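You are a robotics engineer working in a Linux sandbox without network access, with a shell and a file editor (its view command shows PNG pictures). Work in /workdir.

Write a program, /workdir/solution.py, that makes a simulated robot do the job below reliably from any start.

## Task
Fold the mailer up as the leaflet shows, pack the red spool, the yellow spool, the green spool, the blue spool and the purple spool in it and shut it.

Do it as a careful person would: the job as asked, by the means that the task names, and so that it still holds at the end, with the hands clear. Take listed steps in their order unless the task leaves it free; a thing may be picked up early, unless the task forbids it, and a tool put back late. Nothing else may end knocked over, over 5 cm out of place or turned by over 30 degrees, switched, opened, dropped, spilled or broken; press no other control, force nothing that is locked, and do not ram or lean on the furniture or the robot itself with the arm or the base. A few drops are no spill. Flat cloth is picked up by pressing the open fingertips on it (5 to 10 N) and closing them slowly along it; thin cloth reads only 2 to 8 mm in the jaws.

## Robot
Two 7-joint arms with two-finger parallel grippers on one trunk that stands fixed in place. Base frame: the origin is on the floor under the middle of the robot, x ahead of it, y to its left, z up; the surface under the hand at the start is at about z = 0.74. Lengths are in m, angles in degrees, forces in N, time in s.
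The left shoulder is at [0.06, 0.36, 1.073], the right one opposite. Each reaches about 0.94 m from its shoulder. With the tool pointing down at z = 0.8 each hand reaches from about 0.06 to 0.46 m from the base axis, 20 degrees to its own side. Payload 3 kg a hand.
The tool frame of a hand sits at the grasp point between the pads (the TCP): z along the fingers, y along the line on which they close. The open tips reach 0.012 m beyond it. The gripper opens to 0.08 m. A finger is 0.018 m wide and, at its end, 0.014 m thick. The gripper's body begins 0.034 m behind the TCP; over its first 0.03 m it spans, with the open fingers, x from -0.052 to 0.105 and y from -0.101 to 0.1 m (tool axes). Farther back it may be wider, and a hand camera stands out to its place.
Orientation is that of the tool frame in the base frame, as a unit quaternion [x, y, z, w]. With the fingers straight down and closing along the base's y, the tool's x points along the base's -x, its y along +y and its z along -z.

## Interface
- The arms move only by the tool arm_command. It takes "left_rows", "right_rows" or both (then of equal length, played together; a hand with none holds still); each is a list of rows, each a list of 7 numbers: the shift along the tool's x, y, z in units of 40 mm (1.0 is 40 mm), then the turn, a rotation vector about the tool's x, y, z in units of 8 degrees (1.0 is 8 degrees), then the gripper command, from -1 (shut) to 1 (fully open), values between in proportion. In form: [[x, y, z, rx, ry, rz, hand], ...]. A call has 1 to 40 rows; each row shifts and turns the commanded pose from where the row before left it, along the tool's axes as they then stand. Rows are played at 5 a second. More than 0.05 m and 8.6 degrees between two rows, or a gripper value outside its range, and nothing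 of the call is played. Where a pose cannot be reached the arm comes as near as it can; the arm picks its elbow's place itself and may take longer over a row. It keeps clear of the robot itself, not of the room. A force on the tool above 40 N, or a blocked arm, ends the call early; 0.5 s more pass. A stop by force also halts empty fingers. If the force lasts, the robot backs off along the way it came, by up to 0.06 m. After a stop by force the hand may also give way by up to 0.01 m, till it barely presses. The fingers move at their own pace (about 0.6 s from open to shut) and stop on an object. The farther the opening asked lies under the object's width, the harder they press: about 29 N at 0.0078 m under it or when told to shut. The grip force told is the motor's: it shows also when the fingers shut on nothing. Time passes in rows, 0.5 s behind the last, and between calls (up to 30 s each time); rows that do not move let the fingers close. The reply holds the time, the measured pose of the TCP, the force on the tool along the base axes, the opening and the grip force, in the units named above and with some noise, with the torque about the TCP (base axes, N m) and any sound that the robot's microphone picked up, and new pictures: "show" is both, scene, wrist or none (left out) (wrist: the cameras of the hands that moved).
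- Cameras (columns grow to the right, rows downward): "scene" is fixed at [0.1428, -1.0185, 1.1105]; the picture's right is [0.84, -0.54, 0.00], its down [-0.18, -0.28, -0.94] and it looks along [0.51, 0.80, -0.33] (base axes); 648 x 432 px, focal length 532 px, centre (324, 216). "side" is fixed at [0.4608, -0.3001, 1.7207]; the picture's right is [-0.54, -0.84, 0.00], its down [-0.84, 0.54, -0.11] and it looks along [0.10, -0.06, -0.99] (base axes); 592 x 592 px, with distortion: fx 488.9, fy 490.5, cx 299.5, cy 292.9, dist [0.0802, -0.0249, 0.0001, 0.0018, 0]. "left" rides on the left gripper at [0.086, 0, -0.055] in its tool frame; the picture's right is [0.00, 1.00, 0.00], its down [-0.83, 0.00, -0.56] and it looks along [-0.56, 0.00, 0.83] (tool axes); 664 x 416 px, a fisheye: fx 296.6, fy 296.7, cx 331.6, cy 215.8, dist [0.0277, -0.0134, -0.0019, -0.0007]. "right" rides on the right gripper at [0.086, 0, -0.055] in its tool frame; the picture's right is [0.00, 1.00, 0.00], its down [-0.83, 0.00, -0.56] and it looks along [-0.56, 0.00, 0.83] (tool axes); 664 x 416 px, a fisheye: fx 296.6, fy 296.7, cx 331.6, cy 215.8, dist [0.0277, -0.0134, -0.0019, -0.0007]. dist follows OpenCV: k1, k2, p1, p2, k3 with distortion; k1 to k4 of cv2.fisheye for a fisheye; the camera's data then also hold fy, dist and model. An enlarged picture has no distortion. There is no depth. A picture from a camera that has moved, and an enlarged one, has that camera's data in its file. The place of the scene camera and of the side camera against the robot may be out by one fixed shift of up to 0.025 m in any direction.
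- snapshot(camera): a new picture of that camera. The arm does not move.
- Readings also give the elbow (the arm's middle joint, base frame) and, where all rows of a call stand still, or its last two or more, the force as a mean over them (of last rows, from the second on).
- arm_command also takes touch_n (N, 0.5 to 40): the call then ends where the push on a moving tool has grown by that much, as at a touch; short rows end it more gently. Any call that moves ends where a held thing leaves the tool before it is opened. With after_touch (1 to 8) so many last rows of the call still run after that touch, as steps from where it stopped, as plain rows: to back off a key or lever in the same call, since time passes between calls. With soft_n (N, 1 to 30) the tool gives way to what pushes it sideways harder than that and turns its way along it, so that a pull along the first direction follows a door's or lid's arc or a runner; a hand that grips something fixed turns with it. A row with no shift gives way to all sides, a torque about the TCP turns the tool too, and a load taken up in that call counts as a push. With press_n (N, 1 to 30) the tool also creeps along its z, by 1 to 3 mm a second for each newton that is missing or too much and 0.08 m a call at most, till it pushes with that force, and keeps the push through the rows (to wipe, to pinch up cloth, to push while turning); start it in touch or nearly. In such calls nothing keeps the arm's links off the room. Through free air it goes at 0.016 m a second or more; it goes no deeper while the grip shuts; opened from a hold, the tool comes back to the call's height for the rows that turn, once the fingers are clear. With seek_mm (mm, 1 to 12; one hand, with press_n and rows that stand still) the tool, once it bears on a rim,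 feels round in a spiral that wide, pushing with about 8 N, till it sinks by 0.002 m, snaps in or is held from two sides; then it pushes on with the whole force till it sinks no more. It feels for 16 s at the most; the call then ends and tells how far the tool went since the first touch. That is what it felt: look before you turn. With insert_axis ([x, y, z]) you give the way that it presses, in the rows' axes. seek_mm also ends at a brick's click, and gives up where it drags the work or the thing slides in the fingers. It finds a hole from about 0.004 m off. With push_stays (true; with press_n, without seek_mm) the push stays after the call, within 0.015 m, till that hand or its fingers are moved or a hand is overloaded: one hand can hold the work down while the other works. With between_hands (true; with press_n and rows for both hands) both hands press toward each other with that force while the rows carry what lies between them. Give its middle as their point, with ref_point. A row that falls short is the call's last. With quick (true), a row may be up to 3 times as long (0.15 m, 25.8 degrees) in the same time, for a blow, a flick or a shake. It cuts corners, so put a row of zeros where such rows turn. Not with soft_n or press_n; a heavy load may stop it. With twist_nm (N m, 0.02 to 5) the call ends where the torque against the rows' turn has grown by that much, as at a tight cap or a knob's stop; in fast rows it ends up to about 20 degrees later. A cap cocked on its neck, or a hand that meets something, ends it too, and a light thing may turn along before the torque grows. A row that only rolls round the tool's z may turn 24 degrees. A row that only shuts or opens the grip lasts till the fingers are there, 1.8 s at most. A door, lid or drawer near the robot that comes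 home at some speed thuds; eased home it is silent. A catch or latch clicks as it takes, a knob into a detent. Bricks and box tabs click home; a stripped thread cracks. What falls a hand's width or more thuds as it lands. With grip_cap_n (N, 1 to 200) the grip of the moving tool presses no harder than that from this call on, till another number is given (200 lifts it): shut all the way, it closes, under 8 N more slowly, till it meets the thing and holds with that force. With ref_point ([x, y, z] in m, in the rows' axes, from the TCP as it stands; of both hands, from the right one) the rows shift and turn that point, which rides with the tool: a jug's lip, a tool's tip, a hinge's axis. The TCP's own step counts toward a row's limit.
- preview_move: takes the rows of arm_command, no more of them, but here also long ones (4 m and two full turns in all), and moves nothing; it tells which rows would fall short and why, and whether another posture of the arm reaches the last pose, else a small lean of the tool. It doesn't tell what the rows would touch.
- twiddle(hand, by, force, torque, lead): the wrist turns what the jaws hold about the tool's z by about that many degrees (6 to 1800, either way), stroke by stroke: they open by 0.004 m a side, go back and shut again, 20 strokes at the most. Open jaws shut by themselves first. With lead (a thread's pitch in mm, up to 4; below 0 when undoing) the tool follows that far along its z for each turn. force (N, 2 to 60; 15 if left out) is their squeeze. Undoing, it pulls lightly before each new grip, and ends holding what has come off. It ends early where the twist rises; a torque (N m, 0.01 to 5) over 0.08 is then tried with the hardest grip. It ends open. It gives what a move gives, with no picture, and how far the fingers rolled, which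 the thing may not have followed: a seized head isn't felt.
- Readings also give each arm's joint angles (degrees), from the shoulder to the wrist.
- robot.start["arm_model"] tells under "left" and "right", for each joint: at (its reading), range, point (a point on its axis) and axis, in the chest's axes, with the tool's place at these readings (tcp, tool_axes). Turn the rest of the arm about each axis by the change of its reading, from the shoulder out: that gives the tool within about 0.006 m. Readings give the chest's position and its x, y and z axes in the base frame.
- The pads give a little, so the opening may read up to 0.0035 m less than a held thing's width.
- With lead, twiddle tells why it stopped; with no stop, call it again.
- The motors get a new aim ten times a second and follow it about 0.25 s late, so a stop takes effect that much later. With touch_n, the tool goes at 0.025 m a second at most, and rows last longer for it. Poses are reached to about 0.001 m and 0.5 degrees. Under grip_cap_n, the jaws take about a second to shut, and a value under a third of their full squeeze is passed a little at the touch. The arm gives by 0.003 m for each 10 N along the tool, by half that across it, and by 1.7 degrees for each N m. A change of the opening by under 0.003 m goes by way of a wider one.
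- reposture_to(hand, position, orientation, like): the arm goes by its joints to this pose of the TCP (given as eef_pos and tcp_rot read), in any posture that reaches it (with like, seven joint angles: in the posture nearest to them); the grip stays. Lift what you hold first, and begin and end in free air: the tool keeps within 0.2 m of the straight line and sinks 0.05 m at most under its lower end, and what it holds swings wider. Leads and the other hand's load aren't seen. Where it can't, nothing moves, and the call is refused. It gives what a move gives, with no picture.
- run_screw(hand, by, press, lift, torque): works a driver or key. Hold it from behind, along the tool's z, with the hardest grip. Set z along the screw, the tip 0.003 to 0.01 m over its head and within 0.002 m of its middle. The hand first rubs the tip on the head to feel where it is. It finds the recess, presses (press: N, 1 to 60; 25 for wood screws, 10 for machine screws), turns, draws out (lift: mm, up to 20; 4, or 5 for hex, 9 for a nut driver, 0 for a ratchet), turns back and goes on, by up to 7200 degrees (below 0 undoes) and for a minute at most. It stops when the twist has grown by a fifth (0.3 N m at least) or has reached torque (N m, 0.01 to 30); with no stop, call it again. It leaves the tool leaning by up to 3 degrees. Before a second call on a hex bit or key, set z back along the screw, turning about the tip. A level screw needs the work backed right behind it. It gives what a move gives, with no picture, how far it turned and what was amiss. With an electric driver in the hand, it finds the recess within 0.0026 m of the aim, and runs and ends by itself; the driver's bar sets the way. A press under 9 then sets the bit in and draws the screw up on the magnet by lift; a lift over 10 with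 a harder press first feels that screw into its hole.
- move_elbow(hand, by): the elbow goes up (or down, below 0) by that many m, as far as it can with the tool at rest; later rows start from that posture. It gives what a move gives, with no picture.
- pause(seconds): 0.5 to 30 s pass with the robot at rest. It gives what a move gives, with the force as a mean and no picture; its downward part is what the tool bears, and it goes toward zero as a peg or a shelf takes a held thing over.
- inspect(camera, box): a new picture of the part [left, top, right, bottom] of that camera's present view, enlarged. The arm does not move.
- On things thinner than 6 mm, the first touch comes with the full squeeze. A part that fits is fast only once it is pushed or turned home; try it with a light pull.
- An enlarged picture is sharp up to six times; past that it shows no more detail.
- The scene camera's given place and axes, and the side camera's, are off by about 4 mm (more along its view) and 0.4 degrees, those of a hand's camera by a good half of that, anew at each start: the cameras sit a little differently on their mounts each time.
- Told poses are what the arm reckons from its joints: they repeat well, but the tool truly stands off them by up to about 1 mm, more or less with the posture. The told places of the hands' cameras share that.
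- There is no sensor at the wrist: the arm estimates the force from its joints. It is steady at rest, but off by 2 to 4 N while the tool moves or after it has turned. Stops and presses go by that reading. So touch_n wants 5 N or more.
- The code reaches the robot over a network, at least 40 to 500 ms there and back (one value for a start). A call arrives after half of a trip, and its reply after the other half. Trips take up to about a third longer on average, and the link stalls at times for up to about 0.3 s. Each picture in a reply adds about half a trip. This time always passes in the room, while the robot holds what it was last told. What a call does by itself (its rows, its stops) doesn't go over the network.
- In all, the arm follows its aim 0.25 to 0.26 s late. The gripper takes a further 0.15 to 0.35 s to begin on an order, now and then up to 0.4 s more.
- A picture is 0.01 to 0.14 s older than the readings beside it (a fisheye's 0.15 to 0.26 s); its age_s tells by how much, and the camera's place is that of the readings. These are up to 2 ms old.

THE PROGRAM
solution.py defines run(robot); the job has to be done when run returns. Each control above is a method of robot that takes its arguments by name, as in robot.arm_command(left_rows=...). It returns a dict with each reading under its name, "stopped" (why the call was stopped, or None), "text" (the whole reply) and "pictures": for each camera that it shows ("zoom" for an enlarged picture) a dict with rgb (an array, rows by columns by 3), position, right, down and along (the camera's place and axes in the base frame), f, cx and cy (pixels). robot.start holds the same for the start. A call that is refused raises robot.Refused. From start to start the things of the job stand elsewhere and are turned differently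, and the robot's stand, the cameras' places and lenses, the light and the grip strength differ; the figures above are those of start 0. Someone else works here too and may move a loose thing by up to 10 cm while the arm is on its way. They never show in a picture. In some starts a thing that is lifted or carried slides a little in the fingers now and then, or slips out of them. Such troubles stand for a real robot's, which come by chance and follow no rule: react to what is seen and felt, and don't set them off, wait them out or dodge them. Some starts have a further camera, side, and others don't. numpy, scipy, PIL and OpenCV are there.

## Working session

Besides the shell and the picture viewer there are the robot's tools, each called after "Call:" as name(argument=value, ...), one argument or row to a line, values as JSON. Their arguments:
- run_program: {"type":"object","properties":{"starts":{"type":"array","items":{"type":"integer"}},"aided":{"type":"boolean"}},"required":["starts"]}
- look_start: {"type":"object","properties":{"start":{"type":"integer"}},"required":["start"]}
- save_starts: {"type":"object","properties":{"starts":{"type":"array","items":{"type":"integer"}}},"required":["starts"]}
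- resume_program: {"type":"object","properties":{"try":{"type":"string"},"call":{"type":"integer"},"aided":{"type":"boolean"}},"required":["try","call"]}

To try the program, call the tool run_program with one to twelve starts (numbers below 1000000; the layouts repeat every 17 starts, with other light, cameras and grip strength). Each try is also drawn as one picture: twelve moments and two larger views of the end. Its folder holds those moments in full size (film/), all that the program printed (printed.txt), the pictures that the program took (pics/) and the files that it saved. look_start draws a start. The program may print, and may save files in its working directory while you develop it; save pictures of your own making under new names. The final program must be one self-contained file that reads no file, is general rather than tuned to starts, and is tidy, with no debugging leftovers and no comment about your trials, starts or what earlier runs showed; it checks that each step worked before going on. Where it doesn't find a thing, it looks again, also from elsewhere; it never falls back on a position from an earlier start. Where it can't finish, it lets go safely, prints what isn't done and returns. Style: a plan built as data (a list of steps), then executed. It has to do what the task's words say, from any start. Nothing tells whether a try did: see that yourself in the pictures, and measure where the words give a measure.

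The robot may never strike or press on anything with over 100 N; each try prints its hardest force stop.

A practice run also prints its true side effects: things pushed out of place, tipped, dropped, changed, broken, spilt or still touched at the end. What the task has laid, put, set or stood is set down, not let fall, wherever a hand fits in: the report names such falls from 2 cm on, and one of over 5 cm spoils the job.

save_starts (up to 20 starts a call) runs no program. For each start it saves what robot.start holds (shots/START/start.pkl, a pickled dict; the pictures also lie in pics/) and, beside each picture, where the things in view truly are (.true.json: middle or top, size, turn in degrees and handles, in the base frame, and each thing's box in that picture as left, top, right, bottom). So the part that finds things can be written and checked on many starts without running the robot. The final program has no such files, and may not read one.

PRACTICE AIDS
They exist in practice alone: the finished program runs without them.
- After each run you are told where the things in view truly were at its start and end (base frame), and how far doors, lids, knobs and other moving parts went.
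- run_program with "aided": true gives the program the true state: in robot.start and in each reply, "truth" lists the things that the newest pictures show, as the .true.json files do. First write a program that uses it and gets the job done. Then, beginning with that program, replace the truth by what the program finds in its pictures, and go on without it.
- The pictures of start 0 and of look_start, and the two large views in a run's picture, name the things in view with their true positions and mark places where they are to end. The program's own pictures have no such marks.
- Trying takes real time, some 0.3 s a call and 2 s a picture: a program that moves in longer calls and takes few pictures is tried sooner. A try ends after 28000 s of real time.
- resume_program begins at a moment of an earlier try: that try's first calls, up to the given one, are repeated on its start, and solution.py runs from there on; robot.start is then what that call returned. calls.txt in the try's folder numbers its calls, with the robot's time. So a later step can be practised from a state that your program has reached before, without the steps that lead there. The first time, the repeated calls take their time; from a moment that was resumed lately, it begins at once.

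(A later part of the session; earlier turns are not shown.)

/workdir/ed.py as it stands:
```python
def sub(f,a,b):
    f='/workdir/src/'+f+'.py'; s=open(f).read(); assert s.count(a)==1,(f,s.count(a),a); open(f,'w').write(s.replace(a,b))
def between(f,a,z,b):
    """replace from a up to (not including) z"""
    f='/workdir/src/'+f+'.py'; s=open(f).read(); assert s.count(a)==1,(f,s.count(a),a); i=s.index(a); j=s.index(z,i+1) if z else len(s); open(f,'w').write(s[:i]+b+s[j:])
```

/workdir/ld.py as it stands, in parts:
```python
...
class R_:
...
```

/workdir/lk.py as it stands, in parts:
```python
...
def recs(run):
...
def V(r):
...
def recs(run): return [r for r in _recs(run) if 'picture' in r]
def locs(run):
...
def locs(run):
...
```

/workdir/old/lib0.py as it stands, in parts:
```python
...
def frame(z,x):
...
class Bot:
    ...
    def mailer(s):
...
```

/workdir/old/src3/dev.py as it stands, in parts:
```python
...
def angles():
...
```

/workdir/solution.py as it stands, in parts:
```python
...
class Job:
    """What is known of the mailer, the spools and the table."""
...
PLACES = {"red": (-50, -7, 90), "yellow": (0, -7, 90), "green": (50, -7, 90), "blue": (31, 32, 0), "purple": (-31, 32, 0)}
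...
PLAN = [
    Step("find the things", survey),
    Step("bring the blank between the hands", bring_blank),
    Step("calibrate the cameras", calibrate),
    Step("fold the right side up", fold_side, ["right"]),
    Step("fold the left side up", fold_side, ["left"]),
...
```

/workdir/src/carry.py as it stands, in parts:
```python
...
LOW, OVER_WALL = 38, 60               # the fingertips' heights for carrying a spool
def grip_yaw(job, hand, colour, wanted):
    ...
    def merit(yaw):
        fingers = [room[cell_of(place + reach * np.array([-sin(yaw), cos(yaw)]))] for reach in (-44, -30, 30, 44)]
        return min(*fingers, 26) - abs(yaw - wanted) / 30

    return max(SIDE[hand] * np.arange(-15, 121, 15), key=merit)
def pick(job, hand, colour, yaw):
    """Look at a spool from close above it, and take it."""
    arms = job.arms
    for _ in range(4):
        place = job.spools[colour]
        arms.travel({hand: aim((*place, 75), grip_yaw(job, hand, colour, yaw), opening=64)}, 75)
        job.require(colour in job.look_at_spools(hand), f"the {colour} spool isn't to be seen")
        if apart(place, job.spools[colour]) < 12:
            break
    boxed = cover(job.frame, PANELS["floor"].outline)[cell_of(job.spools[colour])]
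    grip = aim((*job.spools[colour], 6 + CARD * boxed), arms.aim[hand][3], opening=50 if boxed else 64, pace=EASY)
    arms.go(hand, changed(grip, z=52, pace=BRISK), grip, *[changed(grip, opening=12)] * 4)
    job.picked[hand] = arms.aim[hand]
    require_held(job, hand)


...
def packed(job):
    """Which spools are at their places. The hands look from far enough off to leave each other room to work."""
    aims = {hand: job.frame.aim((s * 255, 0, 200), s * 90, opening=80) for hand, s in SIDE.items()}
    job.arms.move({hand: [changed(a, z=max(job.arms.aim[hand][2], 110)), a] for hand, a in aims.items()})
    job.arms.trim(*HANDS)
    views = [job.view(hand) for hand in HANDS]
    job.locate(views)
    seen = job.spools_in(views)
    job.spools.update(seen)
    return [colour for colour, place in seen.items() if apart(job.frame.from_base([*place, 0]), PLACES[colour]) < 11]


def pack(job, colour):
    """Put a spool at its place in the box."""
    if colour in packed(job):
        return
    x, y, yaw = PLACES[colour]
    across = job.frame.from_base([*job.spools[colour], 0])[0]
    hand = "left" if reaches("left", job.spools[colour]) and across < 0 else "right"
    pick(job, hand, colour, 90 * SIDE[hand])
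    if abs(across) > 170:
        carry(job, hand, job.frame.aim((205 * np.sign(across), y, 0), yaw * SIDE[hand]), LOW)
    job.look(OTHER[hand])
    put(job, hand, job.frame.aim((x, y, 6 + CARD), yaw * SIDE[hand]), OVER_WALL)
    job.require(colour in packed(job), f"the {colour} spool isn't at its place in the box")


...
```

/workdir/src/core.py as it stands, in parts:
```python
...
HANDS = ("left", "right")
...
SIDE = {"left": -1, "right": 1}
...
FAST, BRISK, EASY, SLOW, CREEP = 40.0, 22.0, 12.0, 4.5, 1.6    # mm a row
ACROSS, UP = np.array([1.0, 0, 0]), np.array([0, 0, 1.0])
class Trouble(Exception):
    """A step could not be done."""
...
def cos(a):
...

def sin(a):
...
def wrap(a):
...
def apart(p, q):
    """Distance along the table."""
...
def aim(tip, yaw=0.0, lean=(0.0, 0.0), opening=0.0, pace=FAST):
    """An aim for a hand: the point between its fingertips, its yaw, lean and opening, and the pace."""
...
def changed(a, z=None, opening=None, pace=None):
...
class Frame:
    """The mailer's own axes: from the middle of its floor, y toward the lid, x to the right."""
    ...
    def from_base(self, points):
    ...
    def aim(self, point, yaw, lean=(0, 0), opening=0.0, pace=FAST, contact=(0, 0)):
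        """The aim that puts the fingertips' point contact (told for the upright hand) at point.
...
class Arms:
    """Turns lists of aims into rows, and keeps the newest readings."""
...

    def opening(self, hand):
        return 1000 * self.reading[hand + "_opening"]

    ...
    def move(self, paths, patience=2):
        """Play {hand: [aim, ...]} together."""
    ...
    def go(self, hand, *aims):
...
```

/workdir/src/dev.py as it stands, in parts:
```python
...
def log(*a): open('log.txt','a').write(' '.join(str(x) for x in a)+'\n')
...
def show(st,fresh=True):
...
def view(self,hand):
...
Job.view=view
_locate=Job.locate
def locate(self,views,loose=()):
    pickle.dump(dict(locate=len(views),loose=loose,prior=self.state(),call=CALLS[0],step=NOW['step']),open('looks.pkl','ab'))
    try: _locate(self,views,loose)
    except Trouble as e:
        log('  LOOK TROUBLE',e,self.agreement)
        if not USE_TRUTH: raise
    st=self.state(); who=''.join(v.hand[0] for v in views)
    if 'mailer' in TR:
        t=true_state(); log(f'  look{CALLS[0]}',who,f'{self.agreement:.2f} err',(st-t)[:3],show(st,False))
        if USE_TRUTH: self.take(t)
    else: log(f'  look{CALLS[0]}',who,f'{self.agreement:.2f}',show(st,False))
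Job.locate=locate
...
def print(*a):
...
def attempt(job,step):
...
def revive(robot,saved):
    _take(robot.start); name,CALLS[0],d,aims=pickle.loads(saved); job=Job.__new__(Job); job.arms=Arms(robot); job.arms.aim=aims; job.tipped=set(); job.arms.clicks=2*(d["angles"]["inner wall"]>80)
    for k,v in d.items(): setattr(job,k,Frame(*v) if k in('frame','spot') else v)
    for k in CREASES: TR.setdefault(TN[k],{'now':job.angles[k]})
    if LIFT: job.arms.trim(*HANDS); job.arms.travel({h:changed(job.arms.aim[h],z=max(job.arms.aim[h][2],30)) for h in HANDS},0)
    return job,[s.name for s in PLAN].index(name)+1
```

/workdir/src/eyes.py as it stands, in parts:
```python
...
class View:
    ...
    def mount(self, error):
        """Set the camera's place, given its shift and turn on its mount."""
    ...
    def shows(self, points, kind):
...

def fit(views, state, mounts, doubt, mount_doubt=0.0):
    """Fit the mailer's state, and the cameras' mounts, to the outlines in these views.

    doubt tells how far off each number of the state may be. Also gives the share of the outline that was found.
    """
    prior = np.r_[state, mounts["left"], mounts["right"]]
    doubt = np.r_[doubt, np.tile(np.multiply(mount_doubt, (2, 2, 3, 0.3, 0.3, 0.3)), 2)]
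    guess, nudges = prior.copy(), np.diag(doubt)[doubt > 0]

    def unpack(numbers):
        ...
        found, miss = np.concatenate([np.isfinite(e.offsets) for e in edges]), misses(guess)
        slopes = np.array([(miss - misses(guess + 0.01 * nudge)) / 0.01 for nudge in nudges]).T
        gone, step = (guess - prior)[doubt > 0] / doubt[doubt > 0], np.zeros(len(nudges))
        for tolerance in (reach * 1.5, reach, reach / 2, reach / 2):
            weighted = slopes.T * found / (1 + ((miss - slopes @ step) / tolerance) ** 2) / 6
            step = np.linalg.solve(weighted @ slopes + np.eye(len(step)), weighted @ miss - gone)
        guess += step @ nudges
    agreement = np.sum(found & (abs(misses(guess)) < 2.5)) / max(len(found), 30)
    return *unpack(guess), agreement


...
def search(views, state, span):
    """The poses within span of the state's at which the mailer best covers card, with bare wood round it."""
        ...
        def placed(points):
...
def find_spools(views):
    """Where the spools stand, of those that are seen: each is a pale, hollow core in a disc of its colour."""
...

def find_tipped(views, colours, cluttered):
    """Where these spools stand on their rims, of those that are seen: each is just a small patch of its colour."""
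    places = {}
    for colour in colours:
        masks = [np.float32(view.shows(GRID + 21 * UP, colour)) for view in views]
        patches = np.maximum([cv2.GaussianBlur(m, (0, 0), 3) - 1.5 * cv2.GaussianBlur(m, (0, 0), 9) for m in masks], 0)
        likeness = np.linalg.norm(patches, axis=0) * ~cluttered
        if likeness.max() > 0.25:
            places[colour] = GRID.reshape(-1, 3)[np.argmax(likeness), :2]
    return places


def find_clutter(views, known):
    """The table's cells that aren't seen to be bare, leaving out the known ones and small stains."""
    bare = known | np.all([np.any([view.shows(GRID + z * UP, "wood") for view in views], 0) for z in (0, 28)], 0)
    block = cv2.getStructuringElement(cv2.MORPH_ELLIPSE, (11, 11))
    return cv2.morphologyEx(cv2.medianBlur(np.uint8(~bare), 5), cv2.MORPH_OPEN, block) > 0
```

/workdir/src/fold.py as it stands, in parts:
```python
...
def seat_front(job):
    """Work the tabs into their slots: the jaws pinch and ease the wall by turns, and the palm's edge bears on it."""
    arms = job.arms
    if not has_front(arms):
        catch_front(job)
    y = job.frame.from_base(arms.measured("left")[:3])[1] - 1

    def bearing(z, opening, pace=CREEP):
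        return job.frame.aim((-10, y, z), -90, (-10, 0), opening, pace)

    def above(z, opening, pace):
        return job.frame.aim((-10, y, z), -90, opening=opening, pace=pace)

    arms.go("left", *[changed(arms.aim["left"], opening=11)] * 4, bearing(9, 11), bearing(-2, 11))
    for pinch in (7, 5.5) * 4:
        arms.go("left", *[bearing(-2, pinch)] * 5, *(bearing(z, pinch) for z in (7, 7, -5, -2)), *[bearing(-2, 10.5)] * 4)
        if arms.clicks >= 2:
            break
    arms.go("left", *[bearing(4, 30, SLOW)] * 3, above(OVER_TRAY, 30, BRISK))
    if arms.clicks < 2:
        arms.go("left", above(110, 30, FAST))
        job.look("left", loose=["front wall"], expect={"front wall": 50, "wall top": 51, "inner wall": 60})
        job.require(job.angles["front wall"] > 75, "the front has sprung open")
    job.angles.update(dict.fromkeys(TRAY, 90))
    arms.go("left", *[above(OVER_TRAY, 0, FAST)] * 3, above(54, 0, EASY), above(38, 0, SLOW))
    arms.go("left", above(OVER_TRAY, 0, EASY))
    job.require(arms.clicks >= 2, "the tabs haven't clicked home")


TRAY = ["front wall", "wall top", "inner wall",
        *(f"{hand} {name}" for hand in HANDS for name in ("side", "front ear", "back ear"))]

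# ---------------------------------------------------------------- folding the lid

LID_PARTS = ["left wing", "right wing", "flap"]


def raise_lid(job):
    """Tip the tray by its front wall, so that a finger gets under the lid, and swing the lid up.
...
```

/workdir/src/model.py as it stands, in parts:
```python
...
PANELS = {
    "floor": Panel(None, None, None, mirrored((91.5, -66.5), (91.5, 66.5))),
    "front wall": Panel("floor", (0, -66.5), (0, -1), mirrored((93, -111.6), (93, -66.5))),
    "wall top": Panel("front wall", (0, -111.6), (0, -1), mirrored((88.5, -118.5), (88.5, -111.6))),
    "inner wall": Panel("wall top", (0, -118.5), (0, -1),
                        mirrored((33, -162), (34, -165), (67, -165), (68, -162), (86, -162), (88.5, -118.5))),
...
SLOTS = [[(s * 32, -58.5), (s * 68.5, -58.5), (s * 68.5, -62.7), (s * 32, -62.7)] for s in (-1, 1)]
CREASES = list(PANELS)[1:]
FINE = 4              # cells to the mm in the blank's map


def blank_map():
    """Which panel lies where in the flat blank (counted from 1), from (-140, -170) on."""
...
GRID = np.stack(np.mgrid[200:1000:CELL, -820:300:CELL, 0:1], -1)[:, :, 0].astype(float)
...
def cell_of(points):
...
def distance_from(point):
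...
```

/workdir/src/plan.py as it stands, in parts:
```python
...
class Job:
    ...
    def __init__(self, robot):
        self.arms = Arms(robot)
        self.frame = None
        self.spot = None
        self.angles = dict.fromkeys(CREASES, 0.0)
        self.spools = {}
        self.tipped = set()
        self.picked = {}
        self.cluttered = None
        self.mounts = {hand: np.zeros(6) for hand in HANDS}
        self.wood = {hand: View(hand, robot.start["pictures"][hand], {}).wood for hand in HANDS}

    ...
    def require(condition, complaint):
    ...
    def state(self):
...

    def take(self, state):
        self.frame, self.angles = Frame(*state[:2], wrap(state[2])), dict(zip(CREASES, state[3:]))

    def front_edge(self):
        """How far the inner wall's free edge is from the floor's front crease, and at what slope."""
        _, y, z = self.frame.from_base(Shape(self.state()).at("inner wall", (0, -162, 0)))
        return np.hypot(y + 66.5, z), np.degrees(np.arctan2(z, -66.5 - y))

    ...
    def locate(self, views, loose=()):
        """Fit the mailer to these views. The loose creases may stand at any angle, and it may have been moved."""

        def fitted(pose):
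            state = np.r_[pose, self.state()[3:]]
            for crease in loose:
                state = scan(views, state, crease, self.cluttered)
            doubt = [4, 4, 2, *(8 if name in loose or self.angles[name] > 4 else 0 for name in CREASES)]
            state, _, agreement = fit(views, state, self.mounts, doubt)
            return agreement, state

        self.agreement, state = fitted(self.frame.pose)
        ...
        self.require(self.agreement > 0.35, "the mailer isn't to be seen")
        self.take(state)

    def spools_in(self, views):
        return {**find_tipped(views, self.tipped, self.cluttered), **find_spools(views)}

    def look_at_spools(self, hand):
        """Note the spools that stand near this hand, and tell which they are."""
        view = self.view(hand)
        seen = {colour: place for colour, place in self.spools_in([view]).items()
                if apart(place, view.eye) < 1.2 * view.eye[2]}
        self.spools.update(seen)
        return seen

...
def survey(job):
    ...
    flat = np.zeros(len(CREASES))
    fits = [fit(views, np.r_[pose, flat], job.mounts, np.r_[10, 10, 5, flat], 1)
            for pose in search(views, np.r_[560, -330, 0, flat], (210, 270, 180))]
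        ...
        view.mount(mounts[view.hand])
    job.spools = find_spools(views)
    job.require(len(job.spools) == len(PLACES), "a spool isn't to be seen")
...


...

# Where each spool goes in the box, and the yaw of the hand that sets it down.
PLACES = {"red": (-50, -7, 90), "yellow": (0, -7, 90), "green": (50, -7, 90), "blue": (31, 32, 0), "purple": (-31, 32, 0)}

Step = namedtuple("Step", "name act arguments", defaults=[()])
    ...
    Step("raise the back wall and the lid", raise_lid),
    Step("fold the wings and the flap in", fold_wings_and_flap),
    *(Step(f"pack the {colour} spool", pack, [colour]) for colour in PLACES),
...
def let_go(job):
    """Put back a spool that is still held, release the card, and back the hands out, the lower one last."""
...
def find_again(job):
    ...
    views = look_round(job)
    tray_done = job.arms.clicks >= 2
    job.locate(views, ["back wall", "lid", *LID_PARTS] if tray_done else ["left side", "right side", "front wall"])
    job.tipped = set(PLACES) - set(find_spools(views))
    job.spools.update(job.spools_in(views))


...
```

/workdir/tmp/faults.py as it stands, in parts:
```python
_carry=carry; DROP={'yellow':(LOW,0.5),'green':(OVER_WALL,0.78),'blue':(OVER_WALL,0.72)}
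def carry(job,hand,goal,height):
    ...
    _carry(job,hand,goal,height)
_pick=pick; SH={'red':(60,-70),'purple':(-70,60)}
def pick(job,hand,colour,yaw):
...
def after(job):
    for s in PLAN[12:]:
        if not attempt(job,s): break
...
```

```bash
cd /workdir && PYTHONPATH=. python3 - <<'E'
from ed import *
between('eyes','def find_tipped(','def find_clutter(','''def find_tipped(views, areas):
    """Where spools stand on their rims, each within its area of the table: such a one is just a patch of colour."""
    places = {}
    for colour, area in areas.items():
        masks = [np.float32(view.shows(GRID + 21 * UP, colour)) for view in views]
        patches = [cv2.GaussianBlur(mask, (0, 0), 3) - 1.5 * cv2.GaussianBlur(mask, (0, 0), 9) for mask in masks]
        likeness = np.linalg.norm(np.maximum(patches, 0), axis=0) * area
        if likeness.max() > 0.25:
            places[colour] = GRID.reshape(-1, 3)[np.argmax(likeness), :2]
    return places


''')
between('plan','    def spools_in(','    def look_at_spools','''    def spools_in(self, views):
        """The spools that these views show. One that may have tipped over is sought along its way to the mailer."""
        middle, areas = self.frame.origin, {}
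        for colour in self.tipped:
            detour = distance_from(self.spools[colour]) + distance_from(middle) - apart(self.spools[colour], middle)
            areas[colour] = (detour < 400) & ~self.cluttered
        return {**find_tipped(views, areas), **find_spools(views)}

''')
sub('carry','''    job.spools.update(seen)
    return [colour for colour, place in seen.items() if apart(job.frame.from_base([*place, 0]), PLACES[colour]) < 11]
''','''    for colour, place in seen.items():
        if colour not in job.tipped or apart(place, job.spools[colour]) > 30:    # a patch tells the place only roughly
            job.spools[colour] = place
    return [colour for colour in seen if apart(job.frame.from_base([*job.spools[colour], 0]), PLACES[colour]) < 11]
''')
sub('carry','''yaw * SIDE[hand]), OVER_WALL)
''','''yaw * SIDE[hand]), OVER_WALL)
    job.spools[colour] = job.arms.aim[hand][:2]
''')
E
sed -i "s/DROP={'yellow':(LOW,0.5),/DROP={/; s/SH={'red':(60,-70),/SH={/; s/PLAN\[12:\]/PLAN[14:]/" tmp/faults.py
./rs 073 'pack the yellow' 0 "$(cat tmp/faults.py)"
```

```text
resume at call 234
```

Call:
resume_program(
  try="073_start207",
  call=234,
  aided=true,
)

```text
start 207: the program ran to its end; ended at 953 s after 223 calls; force stops 7, the hardest at 44 N; side effects: none; picture: runs/074_start207/film.png
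truly, at the start (base frame, m): mailer middle [0.465, -0.346, 0.741], turned -106.0 degrees; red spool middle [0.54, -0.533, 0.751], turned -97.0 degrees; mailer inside top [0.467, -0.346, 0.743], turned -106.0 degrees; yellow spool middle [0.314, -0.585, 0.751], turned -159.0 degrees; green spool middle [0.464, -0.546, 0.751], turned -172.0 degrees; blue spool middle [0.618, -0.138, 0.751], turned 69.0 degrees; purple spool middle [0.477, -0.128, 0.751], turned -146.0 degrees; mailer right side middle [0.433, -0.456, 0.741], turned to 0.0 degrees (shut 90.0, open 0.0); mailer right back ear middle [0.519, -0.48, 0.741], turned to 0.0 degrees (shut 90.0, open 0.0); mailer right front ear middle [0.345, -0.43, 0.741], turned to -0.0 degrees (shut 90.0, open 0.0); mailer back wall middle [0.551, -0.371, 0.741], turned to -0.0 degrees (shut 90.0, open 0.0); mailer right lid wing middle [0.605, -0.494, 0.741], turned to 0.0 degrees (shut 90.0, open 0.0); mailer front wall middle [0.379, -0.321, 0.741], turned to -0.0 degrees (shut 90.0, open 0.0); mailer left front ear middle [0.409, -0.211, 0.741], turned to -0.0 degrees (shut 90.0, open 0.0); mailer wall top middle [0.355, -0.314, 0.741], turned to -0.0 degrees (shut 90.0, open 0.0); mailer lid middle [0.632, -0.394, 0.741], turned to -0.0 degrees (shut 90.0, open 0.0)
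truly, at the end (base frame, m): mailer middle [0.417, -0.162, 0.741], turned -83.0 degrees; yellow spool middle [0.409, -0.159, 0.754], turned -150.0 degrees; green spool middle [0.418, -0.221, 0.762], turned -167.0 degrees; blue spool middle [0.454, -0.189, 0.754], turned 142.0 degrees; purple spool middle [0.449, -0.125, 0.754], turned -48.0 degrees; folded blue t-shirt middle [0.686, 0.116, 0.77], turned -89.0 degrees; folded yellow t-shirt middle [0.691, 0.122, 0.75], turned -91.0 degrees; mailer left side middle [0.406, -0.071, 0.764], turned to 89.3 degrees (shut 90.0, open 0.0); mailer left lid wing middle [0.412, -0.078, 0.769], turned to 102.6 degrees (shut 90.0, open 0.0); mailer left back ear middle [0.472, -0.088, 0.764], turned to 89.4 degrees (shut 90.0, open 0.0); mailer right side middle [0.428, -0.252, 0.764], turned to 91.5 degrees (shut 90.0, open 0.0)
truly, parts that move: mailer right side turns from 90 (shut) to 0 (open) degrees: 0 at the start, 0 to 91.7 on the way, 91.5 at the end; mailer right back ear turns from 90 (shut) to 0 (open) degrees: 0 at the start, 0 to 90.1 on the way, 89.5 at the end; mailer right front ear turns from 90 (shut) to 0 (open) degrees: -0 at the start, -0 to 89.6 on the way, 89.6 at the end; mailer back wall turns from 90 (shut) to 0 (open) degrees: -0 at the start, -0.1 to 90.6 on the way, 87.3 at the end; mailer right lid wing turns from 90 (shut) to 0 (open) degrees: 0 at the start, -2.3 to 172 on the way, 102.8 at the end; mailer front wall turns from 90 (shut) to 0 (open) degrees: -0 at the start, -0 to 90.5 on the way, 89.4 at the end; mailer left front ear turns from 90 (shut) to 0 (open) degrees: -0 at the start, -0 to 90 on the way, 89.6 at the end; mailer wall top turns from 90 (shut) to 0 (open) degrees: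 -0 at the start, -0 to 87 on the way, 86.1 at the end
```

```bash
cd /workdir && ./lg 074 | grep -v '^ \.' | grep -v '^ look' | cut -c1-130; ./lg 074 | tail -4 | cut -c1-130
```

```text
## pack the green spool 234 509
 box b[-223 5] p[-205 78] y[-4 -8] r[-50 -10] g[398 -1]
 spools r green[-0.5 -2.4]
 DROPPED green
TROUBLE Couldn't pack the green spool: the spool isn't in the jaws [('pack', 1105), ('put', 1056), ('carry', 1562), ('carry', 1051
 box b[-224 5] p[-206 77] y[-5 -9] r[-49 -10] g[73 -9]
 spools r green[2 4] yellow[-1.1 1.4]
 STOP stopped in row 5 (right hand): the force on the tool passed its limit at 44 N (the readings are from after the stop); the co
 STOP stopped in row 4 (right hand): the force on the tool passed its limit at 40 N (the readings are from after the stop); the co
 STOP stopped in row 4 (right hand): the force on the tool passed its limit at 43 N (the readings are from after the stop); the co
TROUBLE Couldn't pack the green spool: stopped in row 4 (right hand): the force on the tool passed its limit at 43 N (the readings
 box b[-232 9] p[-212 81] y[-5 -9] r[-51 -11] g[73 -9]
 spools r green[3 3] yellow[-0.4 0.3]
 STOP stopped in row 4 (right hand): the force on the tool passed its limit at 40 N (the readings are from after the stop); the co
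 STOP stopped in row 4 (right hand): the force on the tool passed its limit at 40 N (the readings are from after the stop); the co
 STOP stopped in row 4 (right hand): the force on the tool passed its limit at 40 N (the readings are from after the stop); the co
TROUBLE Couldn't pack the green spool: stopped in row 4 (right hand): the force on the tool passed its limit at 40 N (the readings
 box b[-233 8] p[-215 80] y[-5 -9] r[-51 -11] g[71 -9]
 spools r green[-1 9] yellow[-0.8 1.5]
 spools r green[-1 9] yellow[-1.5 0.6]
 box b[-234 7] p[-215 80] y[-6 -9] r[-51 -11] g[50 -8]
## pack the blue spool 323 685
 box b[-234 7] p[-215 79] y[-6 -10] r[-52 -12] g[50 -9]
 spools l purple[-2.4 0.6] blue[-1.4 1.6]
 DROPPED blue
TROUBLE Couldn't pack the blue spool: the spool isn't in the jaws [('pack', 1105), ('put', 1056), ('carry', 1562), ('carry', 1051)
 box b[-33 33] p[-214 80] y[-5 -9] r[-52 -11] g[63 -8]
 spools l green[3 -8] blue[-0.2 -0.8] yellow[-0.2 -0.8] red[-0.2 0.2]
 box b[30 28] p[-215 80] y[-6 -9] r[-51 -11] g[67 -5]
## pack the purple spool 362 766
 box b[30 28] p[-214 78] y[-5 -10] r[-50 -12] g[68 -6]
 spools l
TROUBLE Couldn't pack the purple spool: the purple spool isn't to be seen [('pack', 1101), ('pick', 1566), ('pick', 1020), ('requi
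 box b[30 30] p[-214 81] y[-5 -7] r[-51 -9] g[63 -7]
 spools l purple[-1 1.6]
 box b[30 29] p[-32 34] y[-5 -8] r[-52 -9] g[63 -7]
## count the spools in the box 397 837
 box b[29 30] p[-31 32] y[-5 -8] r[-51 -10] g[63 -7]
 box b[30 29] p[-32 32] y[-5 -9] r[-50 -11] g[63 -8]
 spools r green[-1 8] yellow[-1.3 1.8] blue[-0.3 1.8]
 spools r green[-1 4] yellow[-1.8 1 ] blue[0.2 1 ]
 STOP stopped in row 4 (right hand): the force on the tool passed its limit at 40 N (the readings are from after the stop); the co
TROUBLE Couldn't count the spools in the box: stopped in row 4 (right hand): the force on the tool passed its limit at 40 N (the r
 box b[29 29] p[-32 33] y[-6 -8] r[-51 -9] g[58 -9]
## shut the lid 434 903
 .454 945s 417,-162,7 wt86 bw87 l94 f86 lw103 rw103 t0 | [-169 73 215] F[-0 1 -1] o59.6 g0 j12 | [170 73 216] F[0 1 0] o59.9 g0 j-
 .455 946s 417,-162,7 wt86 bw87 l94 f86 lw103 rw103 t0 | [-169 73 215] F[-1 1 -2] o59.6 g0 j12 | [170 73 216] F[0 1 0] o59.9 g0 j-
 .456 949s 417,-162,7 wt86 iw93 bw87 l94 f86 lw103 t0 | [-170 73 215] F[-0 1 -1] o59.6 g0 j12 | [476 116 215] F[-0 1 1] o69.9 g0 j
 .457 952s 417,-162,7 bw87 lw103 t0 | [-429 136 215] F[0 0 -0] o69.6 g0 j-26 | [475 116 214] F[-0 1 0] o69.9 g0 j21
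```

```bash
cd /workdir; ./lg 074 | grep -A3 'spools r green' | grep -v '^--' | sed 's/wt86.*t0 |[^|]*|/|/' | cut -c1-90 | sed -n '5,34p'; python3 - <<'E'
exec(open('lk.py').read())
R=[r for r in recs('074') if r['hand']=='right' and abs(r['hands']['right'][2]-75)<3]
for r in R[1:]:
    fr=Frame(*r['truth'][:3]); print(r['call'],fr.from_base(r['hands']['right'][:3]).round(),round(r['hands']['right'][3]-fr.heading),fr.from_base(r['spools']['green']).round())
E
```

```text
 spools r green[2 4] yellow[-1.1 1.4]
 STOP stopped in row 5 (right hand): the force on the tool passed its limit at 44 N (the r
 .266 574s 420,-151,6 | [65 -1 46] F[1 -0 5] o50.0 g0 j20
 STOP stopped in row 4 (right hand): the force on the tool passed its limit at 40 N (the r
 spools r green[3 3] yellow[-0.4 0.3]
 STOP stopped in row 4 (right hand): the force on the tool passed its limit at 40 N (the r
 .290 624s 422,-159,7 | [65 -2 46] F[1 1 3] o49.6 g0 j23
 STOP stopped in row 4 (right hand): the force on the tool passed its limit at 40 N (the r
 spools r green[-1 9] yellow[-0.8 1.5]
 .314 672s 422,-161,7 | [59 -6 74] F[-0 0 1] o63.6 g0 j14
 spools r green[-1 9] yellow[-1.5 0.6]
 .316 676s 422,-161,7 | [59 -5 9] F[-1 1 2] o37.4 g25 j39
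 look317 l 0.81 err [1.7 0.4 0.1] 424,-161,7 fw86 wt65 bw44 l5 f56 lbe97 lw104 rs94 rbe99 
 .318 678s 422,-161,7 | [50 -5 60] F[-0 2 1] o37.4 g26 j20
 spools r green[-1 8] yellow[-1.3 1.8] blue[-0.3 1.8]
 .406 847s 422,-161,7 | [51 -4 76] F[1 2 1] o63.6 g0 j13
 spools r green[-1 4] yellow[-1.8 1 ] blue[0.2 1 ]
 .408 851s 422,-161,7 | [54 -5 8] F[-0 0 0] o40.3 g25 j38
 look409 l 0.84 err [1.5 1.1 0.3] 423,-160,7 fw86 wt59 iw97 bw45 l4 f57 ls97 lbe96 lw104 r
 .410 854s 422,-161,7 | [48 -5 60] F[-0 1 1] o40.3 g26 j20
265 [73. -6. 75.] 24 [ 69.  -4. 762.]
289 [73. -7. 74.] 23 [ 68.  -5. 762.]
313 [70. -7. 76.] 83 [ 68.  -5. 762.]
315 [59. -6. 74.] 83 [ 68.  -5. 762.]
405 [63. -5. 75.] 83 [ 59.  -4. 762.]
407 [51. -4. 76.] 68 [ 59.  -4. 762.]
```

```bash
cd /workdir && PYTHONPATH=. python3 - <<'E'
from ed import *
between('carry','''    for colour, place in seen.items():
        if colour not in job.tipped''','def pack(','''    job.spools.update(seen)
    rough = job.tipped & job.placed    # a patch of colour tells a place only roughly
    return [colour for colour, place in seen.items()
            if apart(job.frame.from_base([*place, 0]), PLACES[colour]) < (25 if colour in rough else 11)]


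''')
sub('carry','''    job.spools[colour] = job.arms.aim[hand][:2]
''','''    job.placed.add(colour)
''')
sub('plan','''        self.tipped = set()
''','''        self.tipped, self.placed = set(), set()
''')
sub('dev','job.tipped=set();','job.tipped=set(); job.placed=set();')
sub('carry','''        fingers = [room[cell_of(place + reach * np.array([-sin(yaw), cos(yaw)]))] for reach in (-44, -30, 30, 44)]
        return min(*fingers, 26) - abs(yaw - wanted) / 30
''','''        fingers = place + np.outer(np.r_[-44:-15:4, 16:45:4], (-sin(yaw), cos(yaw)))
        return min(*room[cell_of(fingers)], 26) - abs(yaw - wanted) / 30
''')
sub('carry','''    arms.go(hand, changed(grip, z=52, pace=BRISK), grip, *[changed(grip, opening=12)] * 4)
''','''    arms.move({hand: [changed(grip, z=52, pace=BRISK), grip, *[changed(grip, opening=12)] * 4]}, patience=0)
''')
E
./mk; grep -n "agreement" src/plan.py | head -20; ./lg 074 | sed -n '/## shut/,$p' | grep look | cut -c1-200; for d in runs/06[78]_*; do ./lg $(basename $d) | sed -n '/## shut/,$p' | grep look | tail -1 | sed 's/err \[[^]]*\]//' | cut -c9-120; done
```

```text
60:            state, _, agreement = fit(views, state, self.mounts, doubt)
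61:            return agreement, state
63:        self.agreement, state = fitted(self.frame.pose)
65:            if self.agreement < good_enough:
67:                if elsewhere[0] > max(self.agreement + 0.1, 0.55):
68:                    self.agreement, state = elsewhere
69:        self.require(self.agreement > 0.35, "the mailer isn't to be seen")
117:    state, mounts, agreement = max(fits, key=lambda result: result[2])
118:    job.require(agreement > 0.7, "the flat mailer isn't to be seen")
132:    state, mounts, agreement = fit(views, job.state(), job.mounts, np.r_[5, 5, 2, np.zeros(len(CREASES))], 1)
133:    job.require(agreement > 0.7, "the flat mailer isn't where it was put")
 look437 lr 0.82 err [2.5 -0.4 -0.4] 425,-160,8 fw86 wt55 iw99 bw44 l7 f60 lbe98 lw108 rs94 rbe101 rw106
 look442 l 0.86 err [-0.6 -0.8 0 ] 419,-162,7 wt55 iw99 bw91 l50 f60 lbe98 lw107 rs96 rbe101 rw106
 look453 lr 0.87 err [-0.8 -0.1 -0.2] 416,-162,7 wt54 iw100 bw87 l94 f88 ls98 lbe98 lw107 rs97 rbe101 rw106
 lr 0.84  485,-179,-5 bw88 l95 f88 ls98 lbe93 lw53 rs99 rbe96 rw92
 lr 0.89  474,-200,-4 bw88 l94 f88 ls99 lbe96 lw98 rs99 rbe95 rw97
 lr 0.83  484,-195,-3 bw89 l93 f88 ls99 lbe97 lw75 rs100 rbe97 rw95
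 lr 0.82  481,-176,-4 bw90 l91 f88 ls97 lbe96 lw49 rs96 rbe96 rw96
 lr 0.88  486,-183,-1 bw88 l95 f88 ls99 lbe93 lw97 rs98 rbe94 rw104
 lr 0.81  481,-182,1 fw87 bw90 l92 f88 ls98 lbe94 lw47 rs98 rbe96 rw102
 lr 0.88  471,-209,-5 bw88 l94 f88 ls96 lbe94 lfe93 lw100 rs96 rbe96 rw98
 lr 0.83  477,-178,-3 wt86 bw88 l94 f88 ls96 lbe94 lw56 rs96 rbe95 rw99
 lr 0.81  477,-180,-4 wt86 bw88 l95 f88 ls102 lbe94 lw51 rs102 rbe94 rw106
 lr 0.86  477,-180,-1 bw89 l94 f88 ls99 lbe94 lw99 rs99 rbe94 rw104
 lr 0.83 482,-233,-9 wt84 bw88 l93 f88 ls96 lbe97 lfe87 lw58 rs97 rbe93 rw100
 lr 0.88 487,-181,-2 fw85 bw93 l89 f88 ls97 lbe94 lfe93 lw106 rs97 rbe93 rw100
 lr 0.82 478,-177,-1 wt94 iw93 bw87 l94 f88 ls110 lbe100 lw40 rs97 rbe97 rw89
 lr 0.88 475,-180,-1 wt87 bw88 l95 f88 ls98 lbe94 lw100 rs98 rbe95 rw103
 lr 0.82 484,-198,-8 bw88 l94 f88 ls97 lbe93 lw43 rs97 rbe94 rw103
 lr 0.83 437,-148,4 fw86 bw91 l90 f88 ls97 lbe97 lw55 rs97 rbe96 rw98
 lr 0.87 482,-178,-4 bw89 l94 f88 ls101 lbe94 lw99 rs100 rbe96 rw97
 lr 0.82 479,-178,-1 wt87 bw87 l94 f88 ls96 lbe96 lw50 rs97 rbe94 rw103
```

```bash
cd /workdir; cat > b3.py <<'E'
exec(open('lk.py').read())
from multiprocessing import Pool
def one(d):
    out=[]
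    for r,g in locs(d[5:]):
        if not r['step'].startswith(('raise','pack','shut','count','fold the wings')): continue
        views=[V(q) for q in g]; mounts={h:np.zeros(6) for h in HANDS}
        for q in g: mounts[q['hand']]=q['mount']
        t=g[-1]['truth']; row=[]
        for mode in range(3):
            st=r['prior'].copy()
            if mode:
                for k in TRAY: st[3+CREASES.index(k)]=90
            doubt=[4,4,2,*(0 if mode==2 and k in TRAY and 'side' not in k else 8*(a>4) for k,a in zip(CREASES,st[3:]))]
            s,_,ag=fit(views,st,mounts,doubt); row+=[*(s-t)[:3],ag]
        out.append(row)
    return out
E=np.array(sum(Pool(8).map(one,sorted(glob.glob('runs/067_*'))),[])).reshape(-1,3,4)
np.set_printoptions(precision=2,suppress=True)
print(len(E)); print('mean',E.mean(0)); print('sd',E.std(0)); print('max',abs(E).max(0)); print(E[:,:,3].min(0))
E
time python3 b3.py
```

```text
220
mean [[ 0.64  0.06 -0.04  0.81]
 [ 0.12  0.09 -0.03  0.8 ]
 [-0.82  0.12 -0.04  0.8 ]]
sd [[1.05 0.85 0.43 0.06]
 [0.85 0.86 0.43 0.07]
 [0.65 0.87 0.44 0.07]]
max [[3.61 3.23 0.95 0.98]
 [2.72 3.3  0.97 0.98]
 [2.61 3.37 1.08 0.98]]
[0.63 0.6  0.6 ]
real	0m34.632s
user	1m3.660s
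sys	0m0.732s
```

```bash
cd /workdir && PYTHONPATH=. python3 - <<'E'
from ed import *
between('plan','''        self.agreement, state = fitted(''','''        self.take(state)

    def spools_in''','''        if self.arms.heard_tabs():
            self.angles.update(dict.fromkeys(TRAY, 90))
        best = fitted(self.frame.pose)
        for good_enough, span in (0.8, (120, 120, 30)), (0.35, (240, 240, 180)):
            if best.agreement < good_enough:
                elsewhere = best_of(map(fitted, search(views, best.state, span)[:2]))
                if elsewhere.agreement > max(best.agreement + 0.1, 0.55):
                    best = elsewhere
        self.require(best.agreement > 0.35, "the mailer isn't to be seen")
''')
sub('plan','''        self.take(state)

    def spools_in''','''        self.take(best)

    def spools_in''')
sub('plan','''            state, _, agreement = fit(views, state, self.mounts, doubt)
            return agreement, state
''','''            return fit(views, state, self.mounts, doubt)
''')
between('plan','    def take(self, state):','    def front_edge','''    def take(self, fitted):
        x, y, heading, *angles = fitted.state
        self.frame, self.angles, self.mounts = Frame(x, y, wrap(heading)), dict(zip(CREASES, angles)), fitted.mounts

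''')
between('plan','    fits = [fit(views, np.r_[pose, flat]','    job.spools = find_spools','''    best = best_of(fit(views, np.r_[pose, flat], job.mounts, np.r_[10, 10, 5, flat], 1)
                   for pose in search(views, np.r_[560, -330, 0, flat], (210, 270, 180)))
    job.require(best.agreement > 0.7, "the flat mailer isn't to be seen")
    job.take(best)
    for view in views:
        view.mount(job.mounts[view.hand])
''')
between('plan','    state, mounts, agreement = fit(views, job.state()','''

# Where each''','''    fitted = fit(views, job.state(), job.mounts, np.r_[5, 5, 2, np.zeros(len(CREASES))], 1)
    job.require(fitted.agreement > 0.7, "the flat mailer isn't where it was put")
    job.take(fitted)
''')
sub('plan','''    tray_done = job.arms.clicks >= 2
    job.locate(views, ["back wall", "lid", *LID_PARTS] if tray_done else ["left side", "right side", "front wall"])
''','''    tray_done = job.arms.heard_tabs()
    job.locate(views, ["back wall", "lid", *LID_PARTS] if tray_done else ["left side", "right side", "front wall"])
''')
sub('eyes','''def fit(views, state, mounts''','''Fit = namedtuple("Fit", "state mounts agreement")


def best_of(fits):
    return max(fits, key=lambda fitted: fitted.agreement)


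def fit(views, state, mounts''')
sub('eyes','return *unpack(guess), agreement','return Fit(*unpack(guess), agreement)')
sub('core','''    def opening(self, hand):''','''    def heard_tabs(self):
        """Whether both of the inner wall's tabs have clicked home."""
        return self.clicks >= 2

    def opening(self, hand):''')
sub('fold','if arms.clicks >= 2:','if arms.heard_tabs():')
sub('fold','if arms.clicks < 2:','if not arms.heard_tabs():')
sub('fold','arms.clicks >= 2, ','arms.heard_tabs(), ')
sub('fold','''    job.angles.update(dict.fromkeys(TRAY, 90))
''','')
between('fold','TRAY = ["front wall"','# ---------------------------------------------------------------- folding the lid','')
sub('fold','''LID_PARTS = ["left wing", "right wing", "flap"]


''','')
sub('model','''CREASES = list(PANELS)[1:]
''','''CREASES = list(PANELS)[1:]
TRAY = ["front wall", "wall top", "inner wall",
        *(f"{hand} {name}" for hand in HANDS for name in ("side", "front ear", "back ear"))]
LID_PARTS = ["left wing", "right wing", "flap"]
''')
sub('dev','''    try: _locate(self,views,loose)
    except Trouble as e:
        log('  LOOK TROUBLE',e,self.agreement)
        if not USE_TRUTH: raise
''','''    _locate(self,views,loose)
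''')
sub('dev','''        if USE_TRUTH: self.take(t)
''','')
sub('dev','''_locate=Job.locate
''','''_locate=Job.locate; _tk=Job.take
def tk(self,f): self.agreement=f.agreement; _tk(self,f)
Job.take=tk
''')
E
cat > tmp/faults2.py <<'E'
_wait=Arms.wait; BAD={'wait':1,'flap':1,'tuck':1}
def wait(self,s):
    if NOW['step'].startswith('fold the wings') and BAD.pop('wait',0): raise Trouble('injected')
    _wait(self,s)
Arms.wait=wait
_req=Job.require
def req(c,t):
    if 'flap isn' in t and BAD.pop('flap',0): raise Trouble('injected 2')
    if 'stands' in t and 'tuck' in BAD and (not c or 'ajar' in t): BAD.pop('tuck')
    _req(c,t)
Job.require=staticmethod(req)
_aim=Frame.aim
def faim(self,p,*a,**k):
    if NOW['step'].startswith('shut') and 'tuck' in BAD and p[0]==-15: p=(p[0],min(p[1],-112),p[2])
    return _aim(self,p,*a,**k)
Frame.aim=faim
def after(job):
    for s in PLAN[11],PLAN[-1]:
        if not attempt(job,s): break
    let_go(job)
E
./rs 067_start140 'raise' 0 "$(cat tmp/faults2.py)"
```

```text
resume at call 154
```

Call:
resume_program(
  try="067_start140",
  call=154,
  aided=true,
)

```text
start 140: the program ran to its end; ended at 419 s after 42 calls; force stops 4, the hardest at 40 N; side effects: none; picture: runs/075_start140/film.png
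truly, at the start (base frame, m): mailer middle [0.587, -0.38, 0.741], turned -87.0 degrees; red spool middle [0.352, -0.516, 0.751], turned -60.0 degrees; mailer inside top [0.589, -0.38, 0.743], turned -87.0 degrees; yellow spool middle [0.621, -0.616, 0.751], turned -124.0 degrees; green spool middle [0.451, -0.551, 0.751], turned 124.0 degrees; blue spool middle [0.522, -0.064, 0.751], turned 173.0 degrees; purple spool middle [0.444, -0.237, 0.751], turned -148.0 degrees; mailer right front ear middle [0.502, -0.499, 0.741], turned to -0.0 degrees (shut 90.0, open 0.0); folded blue t-shirt middle [0.736, 0.066, 0.77], turned -89.0 degrees; mailer inner wall middle [0.447, -0.388, 0.741], turned to 0.0 degrees (shut 90.0, open 0.0); mailer wall top middle [0.472, -0.387, 0.741], turned to -0.0 degrees (shut 90.0, open 0.0); mailer front wall middle [0.498, -0.385, 0.741], turned to -0.0 degrees (shut 90.0, open 0.0); mailer right side middle [0.594, -0.494, 0.741], turned to 0.0 degrees (shut 90.0, open 0.0); folded yellow t-shirt middle [0.741, 0.072, 0.75], turned -91.0 degrees; mailer left side middle [0.58, -0.266, 0.741], turned to 0.0 degrees (shut 90.0, open 0.0); mailer left front ear middle [0.489, -0.271, 0.741], turned to -0.0 degrees (shut 90.0, open 0.0)
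truly, at the end (base frame, m): mailer middle [0.464, -0.129, 0.741], turned -85.0 degrees; red spool middle [0.352, -0.516, 0.751], turned -60.0 degrees; mailer inside top [0.466, -0.129, 0.743], turned -85.0 degrees; yellow spool middle [0.621, -0.616, 0.751], turned -124.0 degrees; green spool middle [0.451, -0.551, 0.751], turned 124.0 degrees; blue spool middle [0.535, 0.025, 0.751], turned 172.0 degrees; purple spool middle [0.426, 0.03, 0.751], turned -147.0 degrees; mailer left lid wing middle [0.603, -0.012, 0.813], turned to -1.2 degrees (shut 90.0, open 0.0); mailer left side middle [0.456, -0.038, 0.764], turned to 89.0 degrees (shut 90.0, open 0.0); mailer left back ear middle [0.522, -0.057, 0.764], turned to 88.1 degrees (shut 90.0, open 0.0); folded blue t-shirt middle [0.753, 0.046, 0.77], turned -93.0 degrees; folded yellow t-shirt middle [0.756, 0.05, 0.75], turned -95.0 degrees; mailer left front ear middle [0.395, -0.072, 0.765], turned to 89.6 degrees (shut 90.0, open 0.0); mailer right lid wing middle [0.612, -0.212, 0.823], turned to 55.3 degrees (shut 90.0, open 0.0); mailer lid flap middle [0.667, -0.11, 0.867], turned to 1.0 degrees (shut 90.0, open 0.0); mailer lid middle [0.61, -0.115, 0.812], turned to 6.5 degrees (shut 90.0, open 0.0)
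truly, parts that move: mailer right front ear turns from 90 (shut) to 0 (open) degrees: -0 at the start, -9.9 to 128.3 on the way, 89.6 at the end; mailer inner wall turns from 90 (shut) to 0 (open) degrees: 0 at the start, -1.5 to 108.1 on the way, 93.7 at the end; mailer wall top turns from 90 (shut) to 0 (open) degrees: -0 at the start, -0 to 86.4 on the way, 85.3 at the end; mailer front wall turns from 90 (shut) to 0 (open) degrees: -0 at the start, -0 to 90.9 on the way, 89.4 at the end; mailer right side turns from 90 (shut) to 0 (open) degrees: 0 at the start, -0.2 to 139.2 on the way, 89 at the end; mailer left side turns from 90 (shut) to 0 (open) degrees: 0 at the start, -0.2 to 138 on the way, 89 at the end; mailer left front ear turns from 90 (shut) to 0 (open) degrees: -0 at the start, -7.4 to 130.7 on the way, 89.6 at the end; mailer right back ear turns from 90 (shut) to 0 (open) degrees: 0 at the start, -9.8 to 158.7 on the way, 88.2 at the end
```

```bash
cd /workdir; ./lg 075 | grep -B1 -E 'TROUBLE|^##|STOP.*force|Traceback' | grep -v '^--' | cut -c1-170; ./lg 075 | tail -3 | cut -c1-130
```

```text
## fold the wings and the flap in 154 294
 .156 305s 484,-180,-3 bw44 l8 rw111 t0 | [-113 149 96] F[3 -2 0] o2.5 g40 j38 | [78 129 113] F[-0 -0 1] o2.2 g40 j-49
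TROUBLE Couldn't fold the wings and the flap in: injected [('fold_wings_and_flap', 932), ('wait', 1561)]
 .167 339s 475,-153,0 bw37 l20 rw55 t8 | [-78 165 97] F[2 -3 4] o2.8 g40 j-8 | [106 156 95] F[3 1 3] o0.0 g31 j45
TROUBLE Couldn't fold the wings and the flap in: a wing isn't in the jaws [('fold_wings_and_flap', 928), ('req', 1568), ('require', 1274)]
 look177 lrlr 0.84 err [1.5 0.5 -0.5] 475,-152,1 bw39 l6 f4 ls94 rw58
 STOP stopped in row 11 (left hand): the force on the tool passed its limit at 40 N (the readings are from after the stop); the commande
 .179 373s 466,-129,5 bw37 l20 rw55 t12 | [-80 178 94] F[-4 -2 14] o2.8 g40 j98 | [107 159 88] F[3 1 2] o0.0 g31 j43
TROUBLE Couldn't fold the wings and the flap in: a wing isn't in the jaws [('fold_wings_and_flap', 928), ('req', 1568), ('require', 1274)]
 look189 lrlr 0.90 err [1.7 0.8 0 ] 466,-128,5 wt87 bw37 l7 f5 ls93 rw59
 STOP stopped in row 11 (left hand): the force on the tool passed its limit at 40 N (the readings are from after the stop); the commande
 .190 403s 464,-129,5 bw37 l6 rw55 t0 | [-154 161 94] F[2 -1 1] o59.8 g0 j101 | [152 159 93] F[3 0 2] o38.4 g0 j36
 STOP stopped in row 8 (left hand): the force on the tool passed its limit at 40 N (the readings are from after the stop); the commanded
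 .191 405s 464,-129,5 bw37 l6 rw55 t0 | [-152 161 93] F[2 -1 3] o59.8 g0 j101 | [154 159 95] F[2 0 2] o38.4 g0 j36
 STOP stopped in row 7 (left hand): the force on the tool passed its limit at 40 N (the readings are from after the stop); the commanded
 .192 407s 464,-129,5 bw37 l6 rw55 t0 | [-152 162 93] F[1 -2 -2] o59.8 g0 j101 | [155 160 95] F[2 -0 0] o38.4 g0 j36
TROUBLE Couldn't fold the wings and the flap in: stopped in row 7 (left hand): the force on the tool passed its limit at 40 N (the readings are from after the [('fold_win
 .194 413s 464,-129,5 bw37 l6 rw55 t0 | [-215 192 129] F[2 -3 -1] o79.7 g0 j97 | [220 191 132] F[1 1 2] o40.6 g0 j34
 .195 416s 464,-129,5 bw37 l6 t0 | [-215 193 128] F[2 -2 -0] o79.7 g0 j97 | [500 81 218] F[-0 1 2] o70.4 g0 j1
 .196 419s 464,-129,5 bw37 l6 rw55 t0 | [-405 73 215] F[-1 -2 0] o69.8 g0 j67 | [500 82 218] F[1 -1 2] o70.4 g0 j1
```

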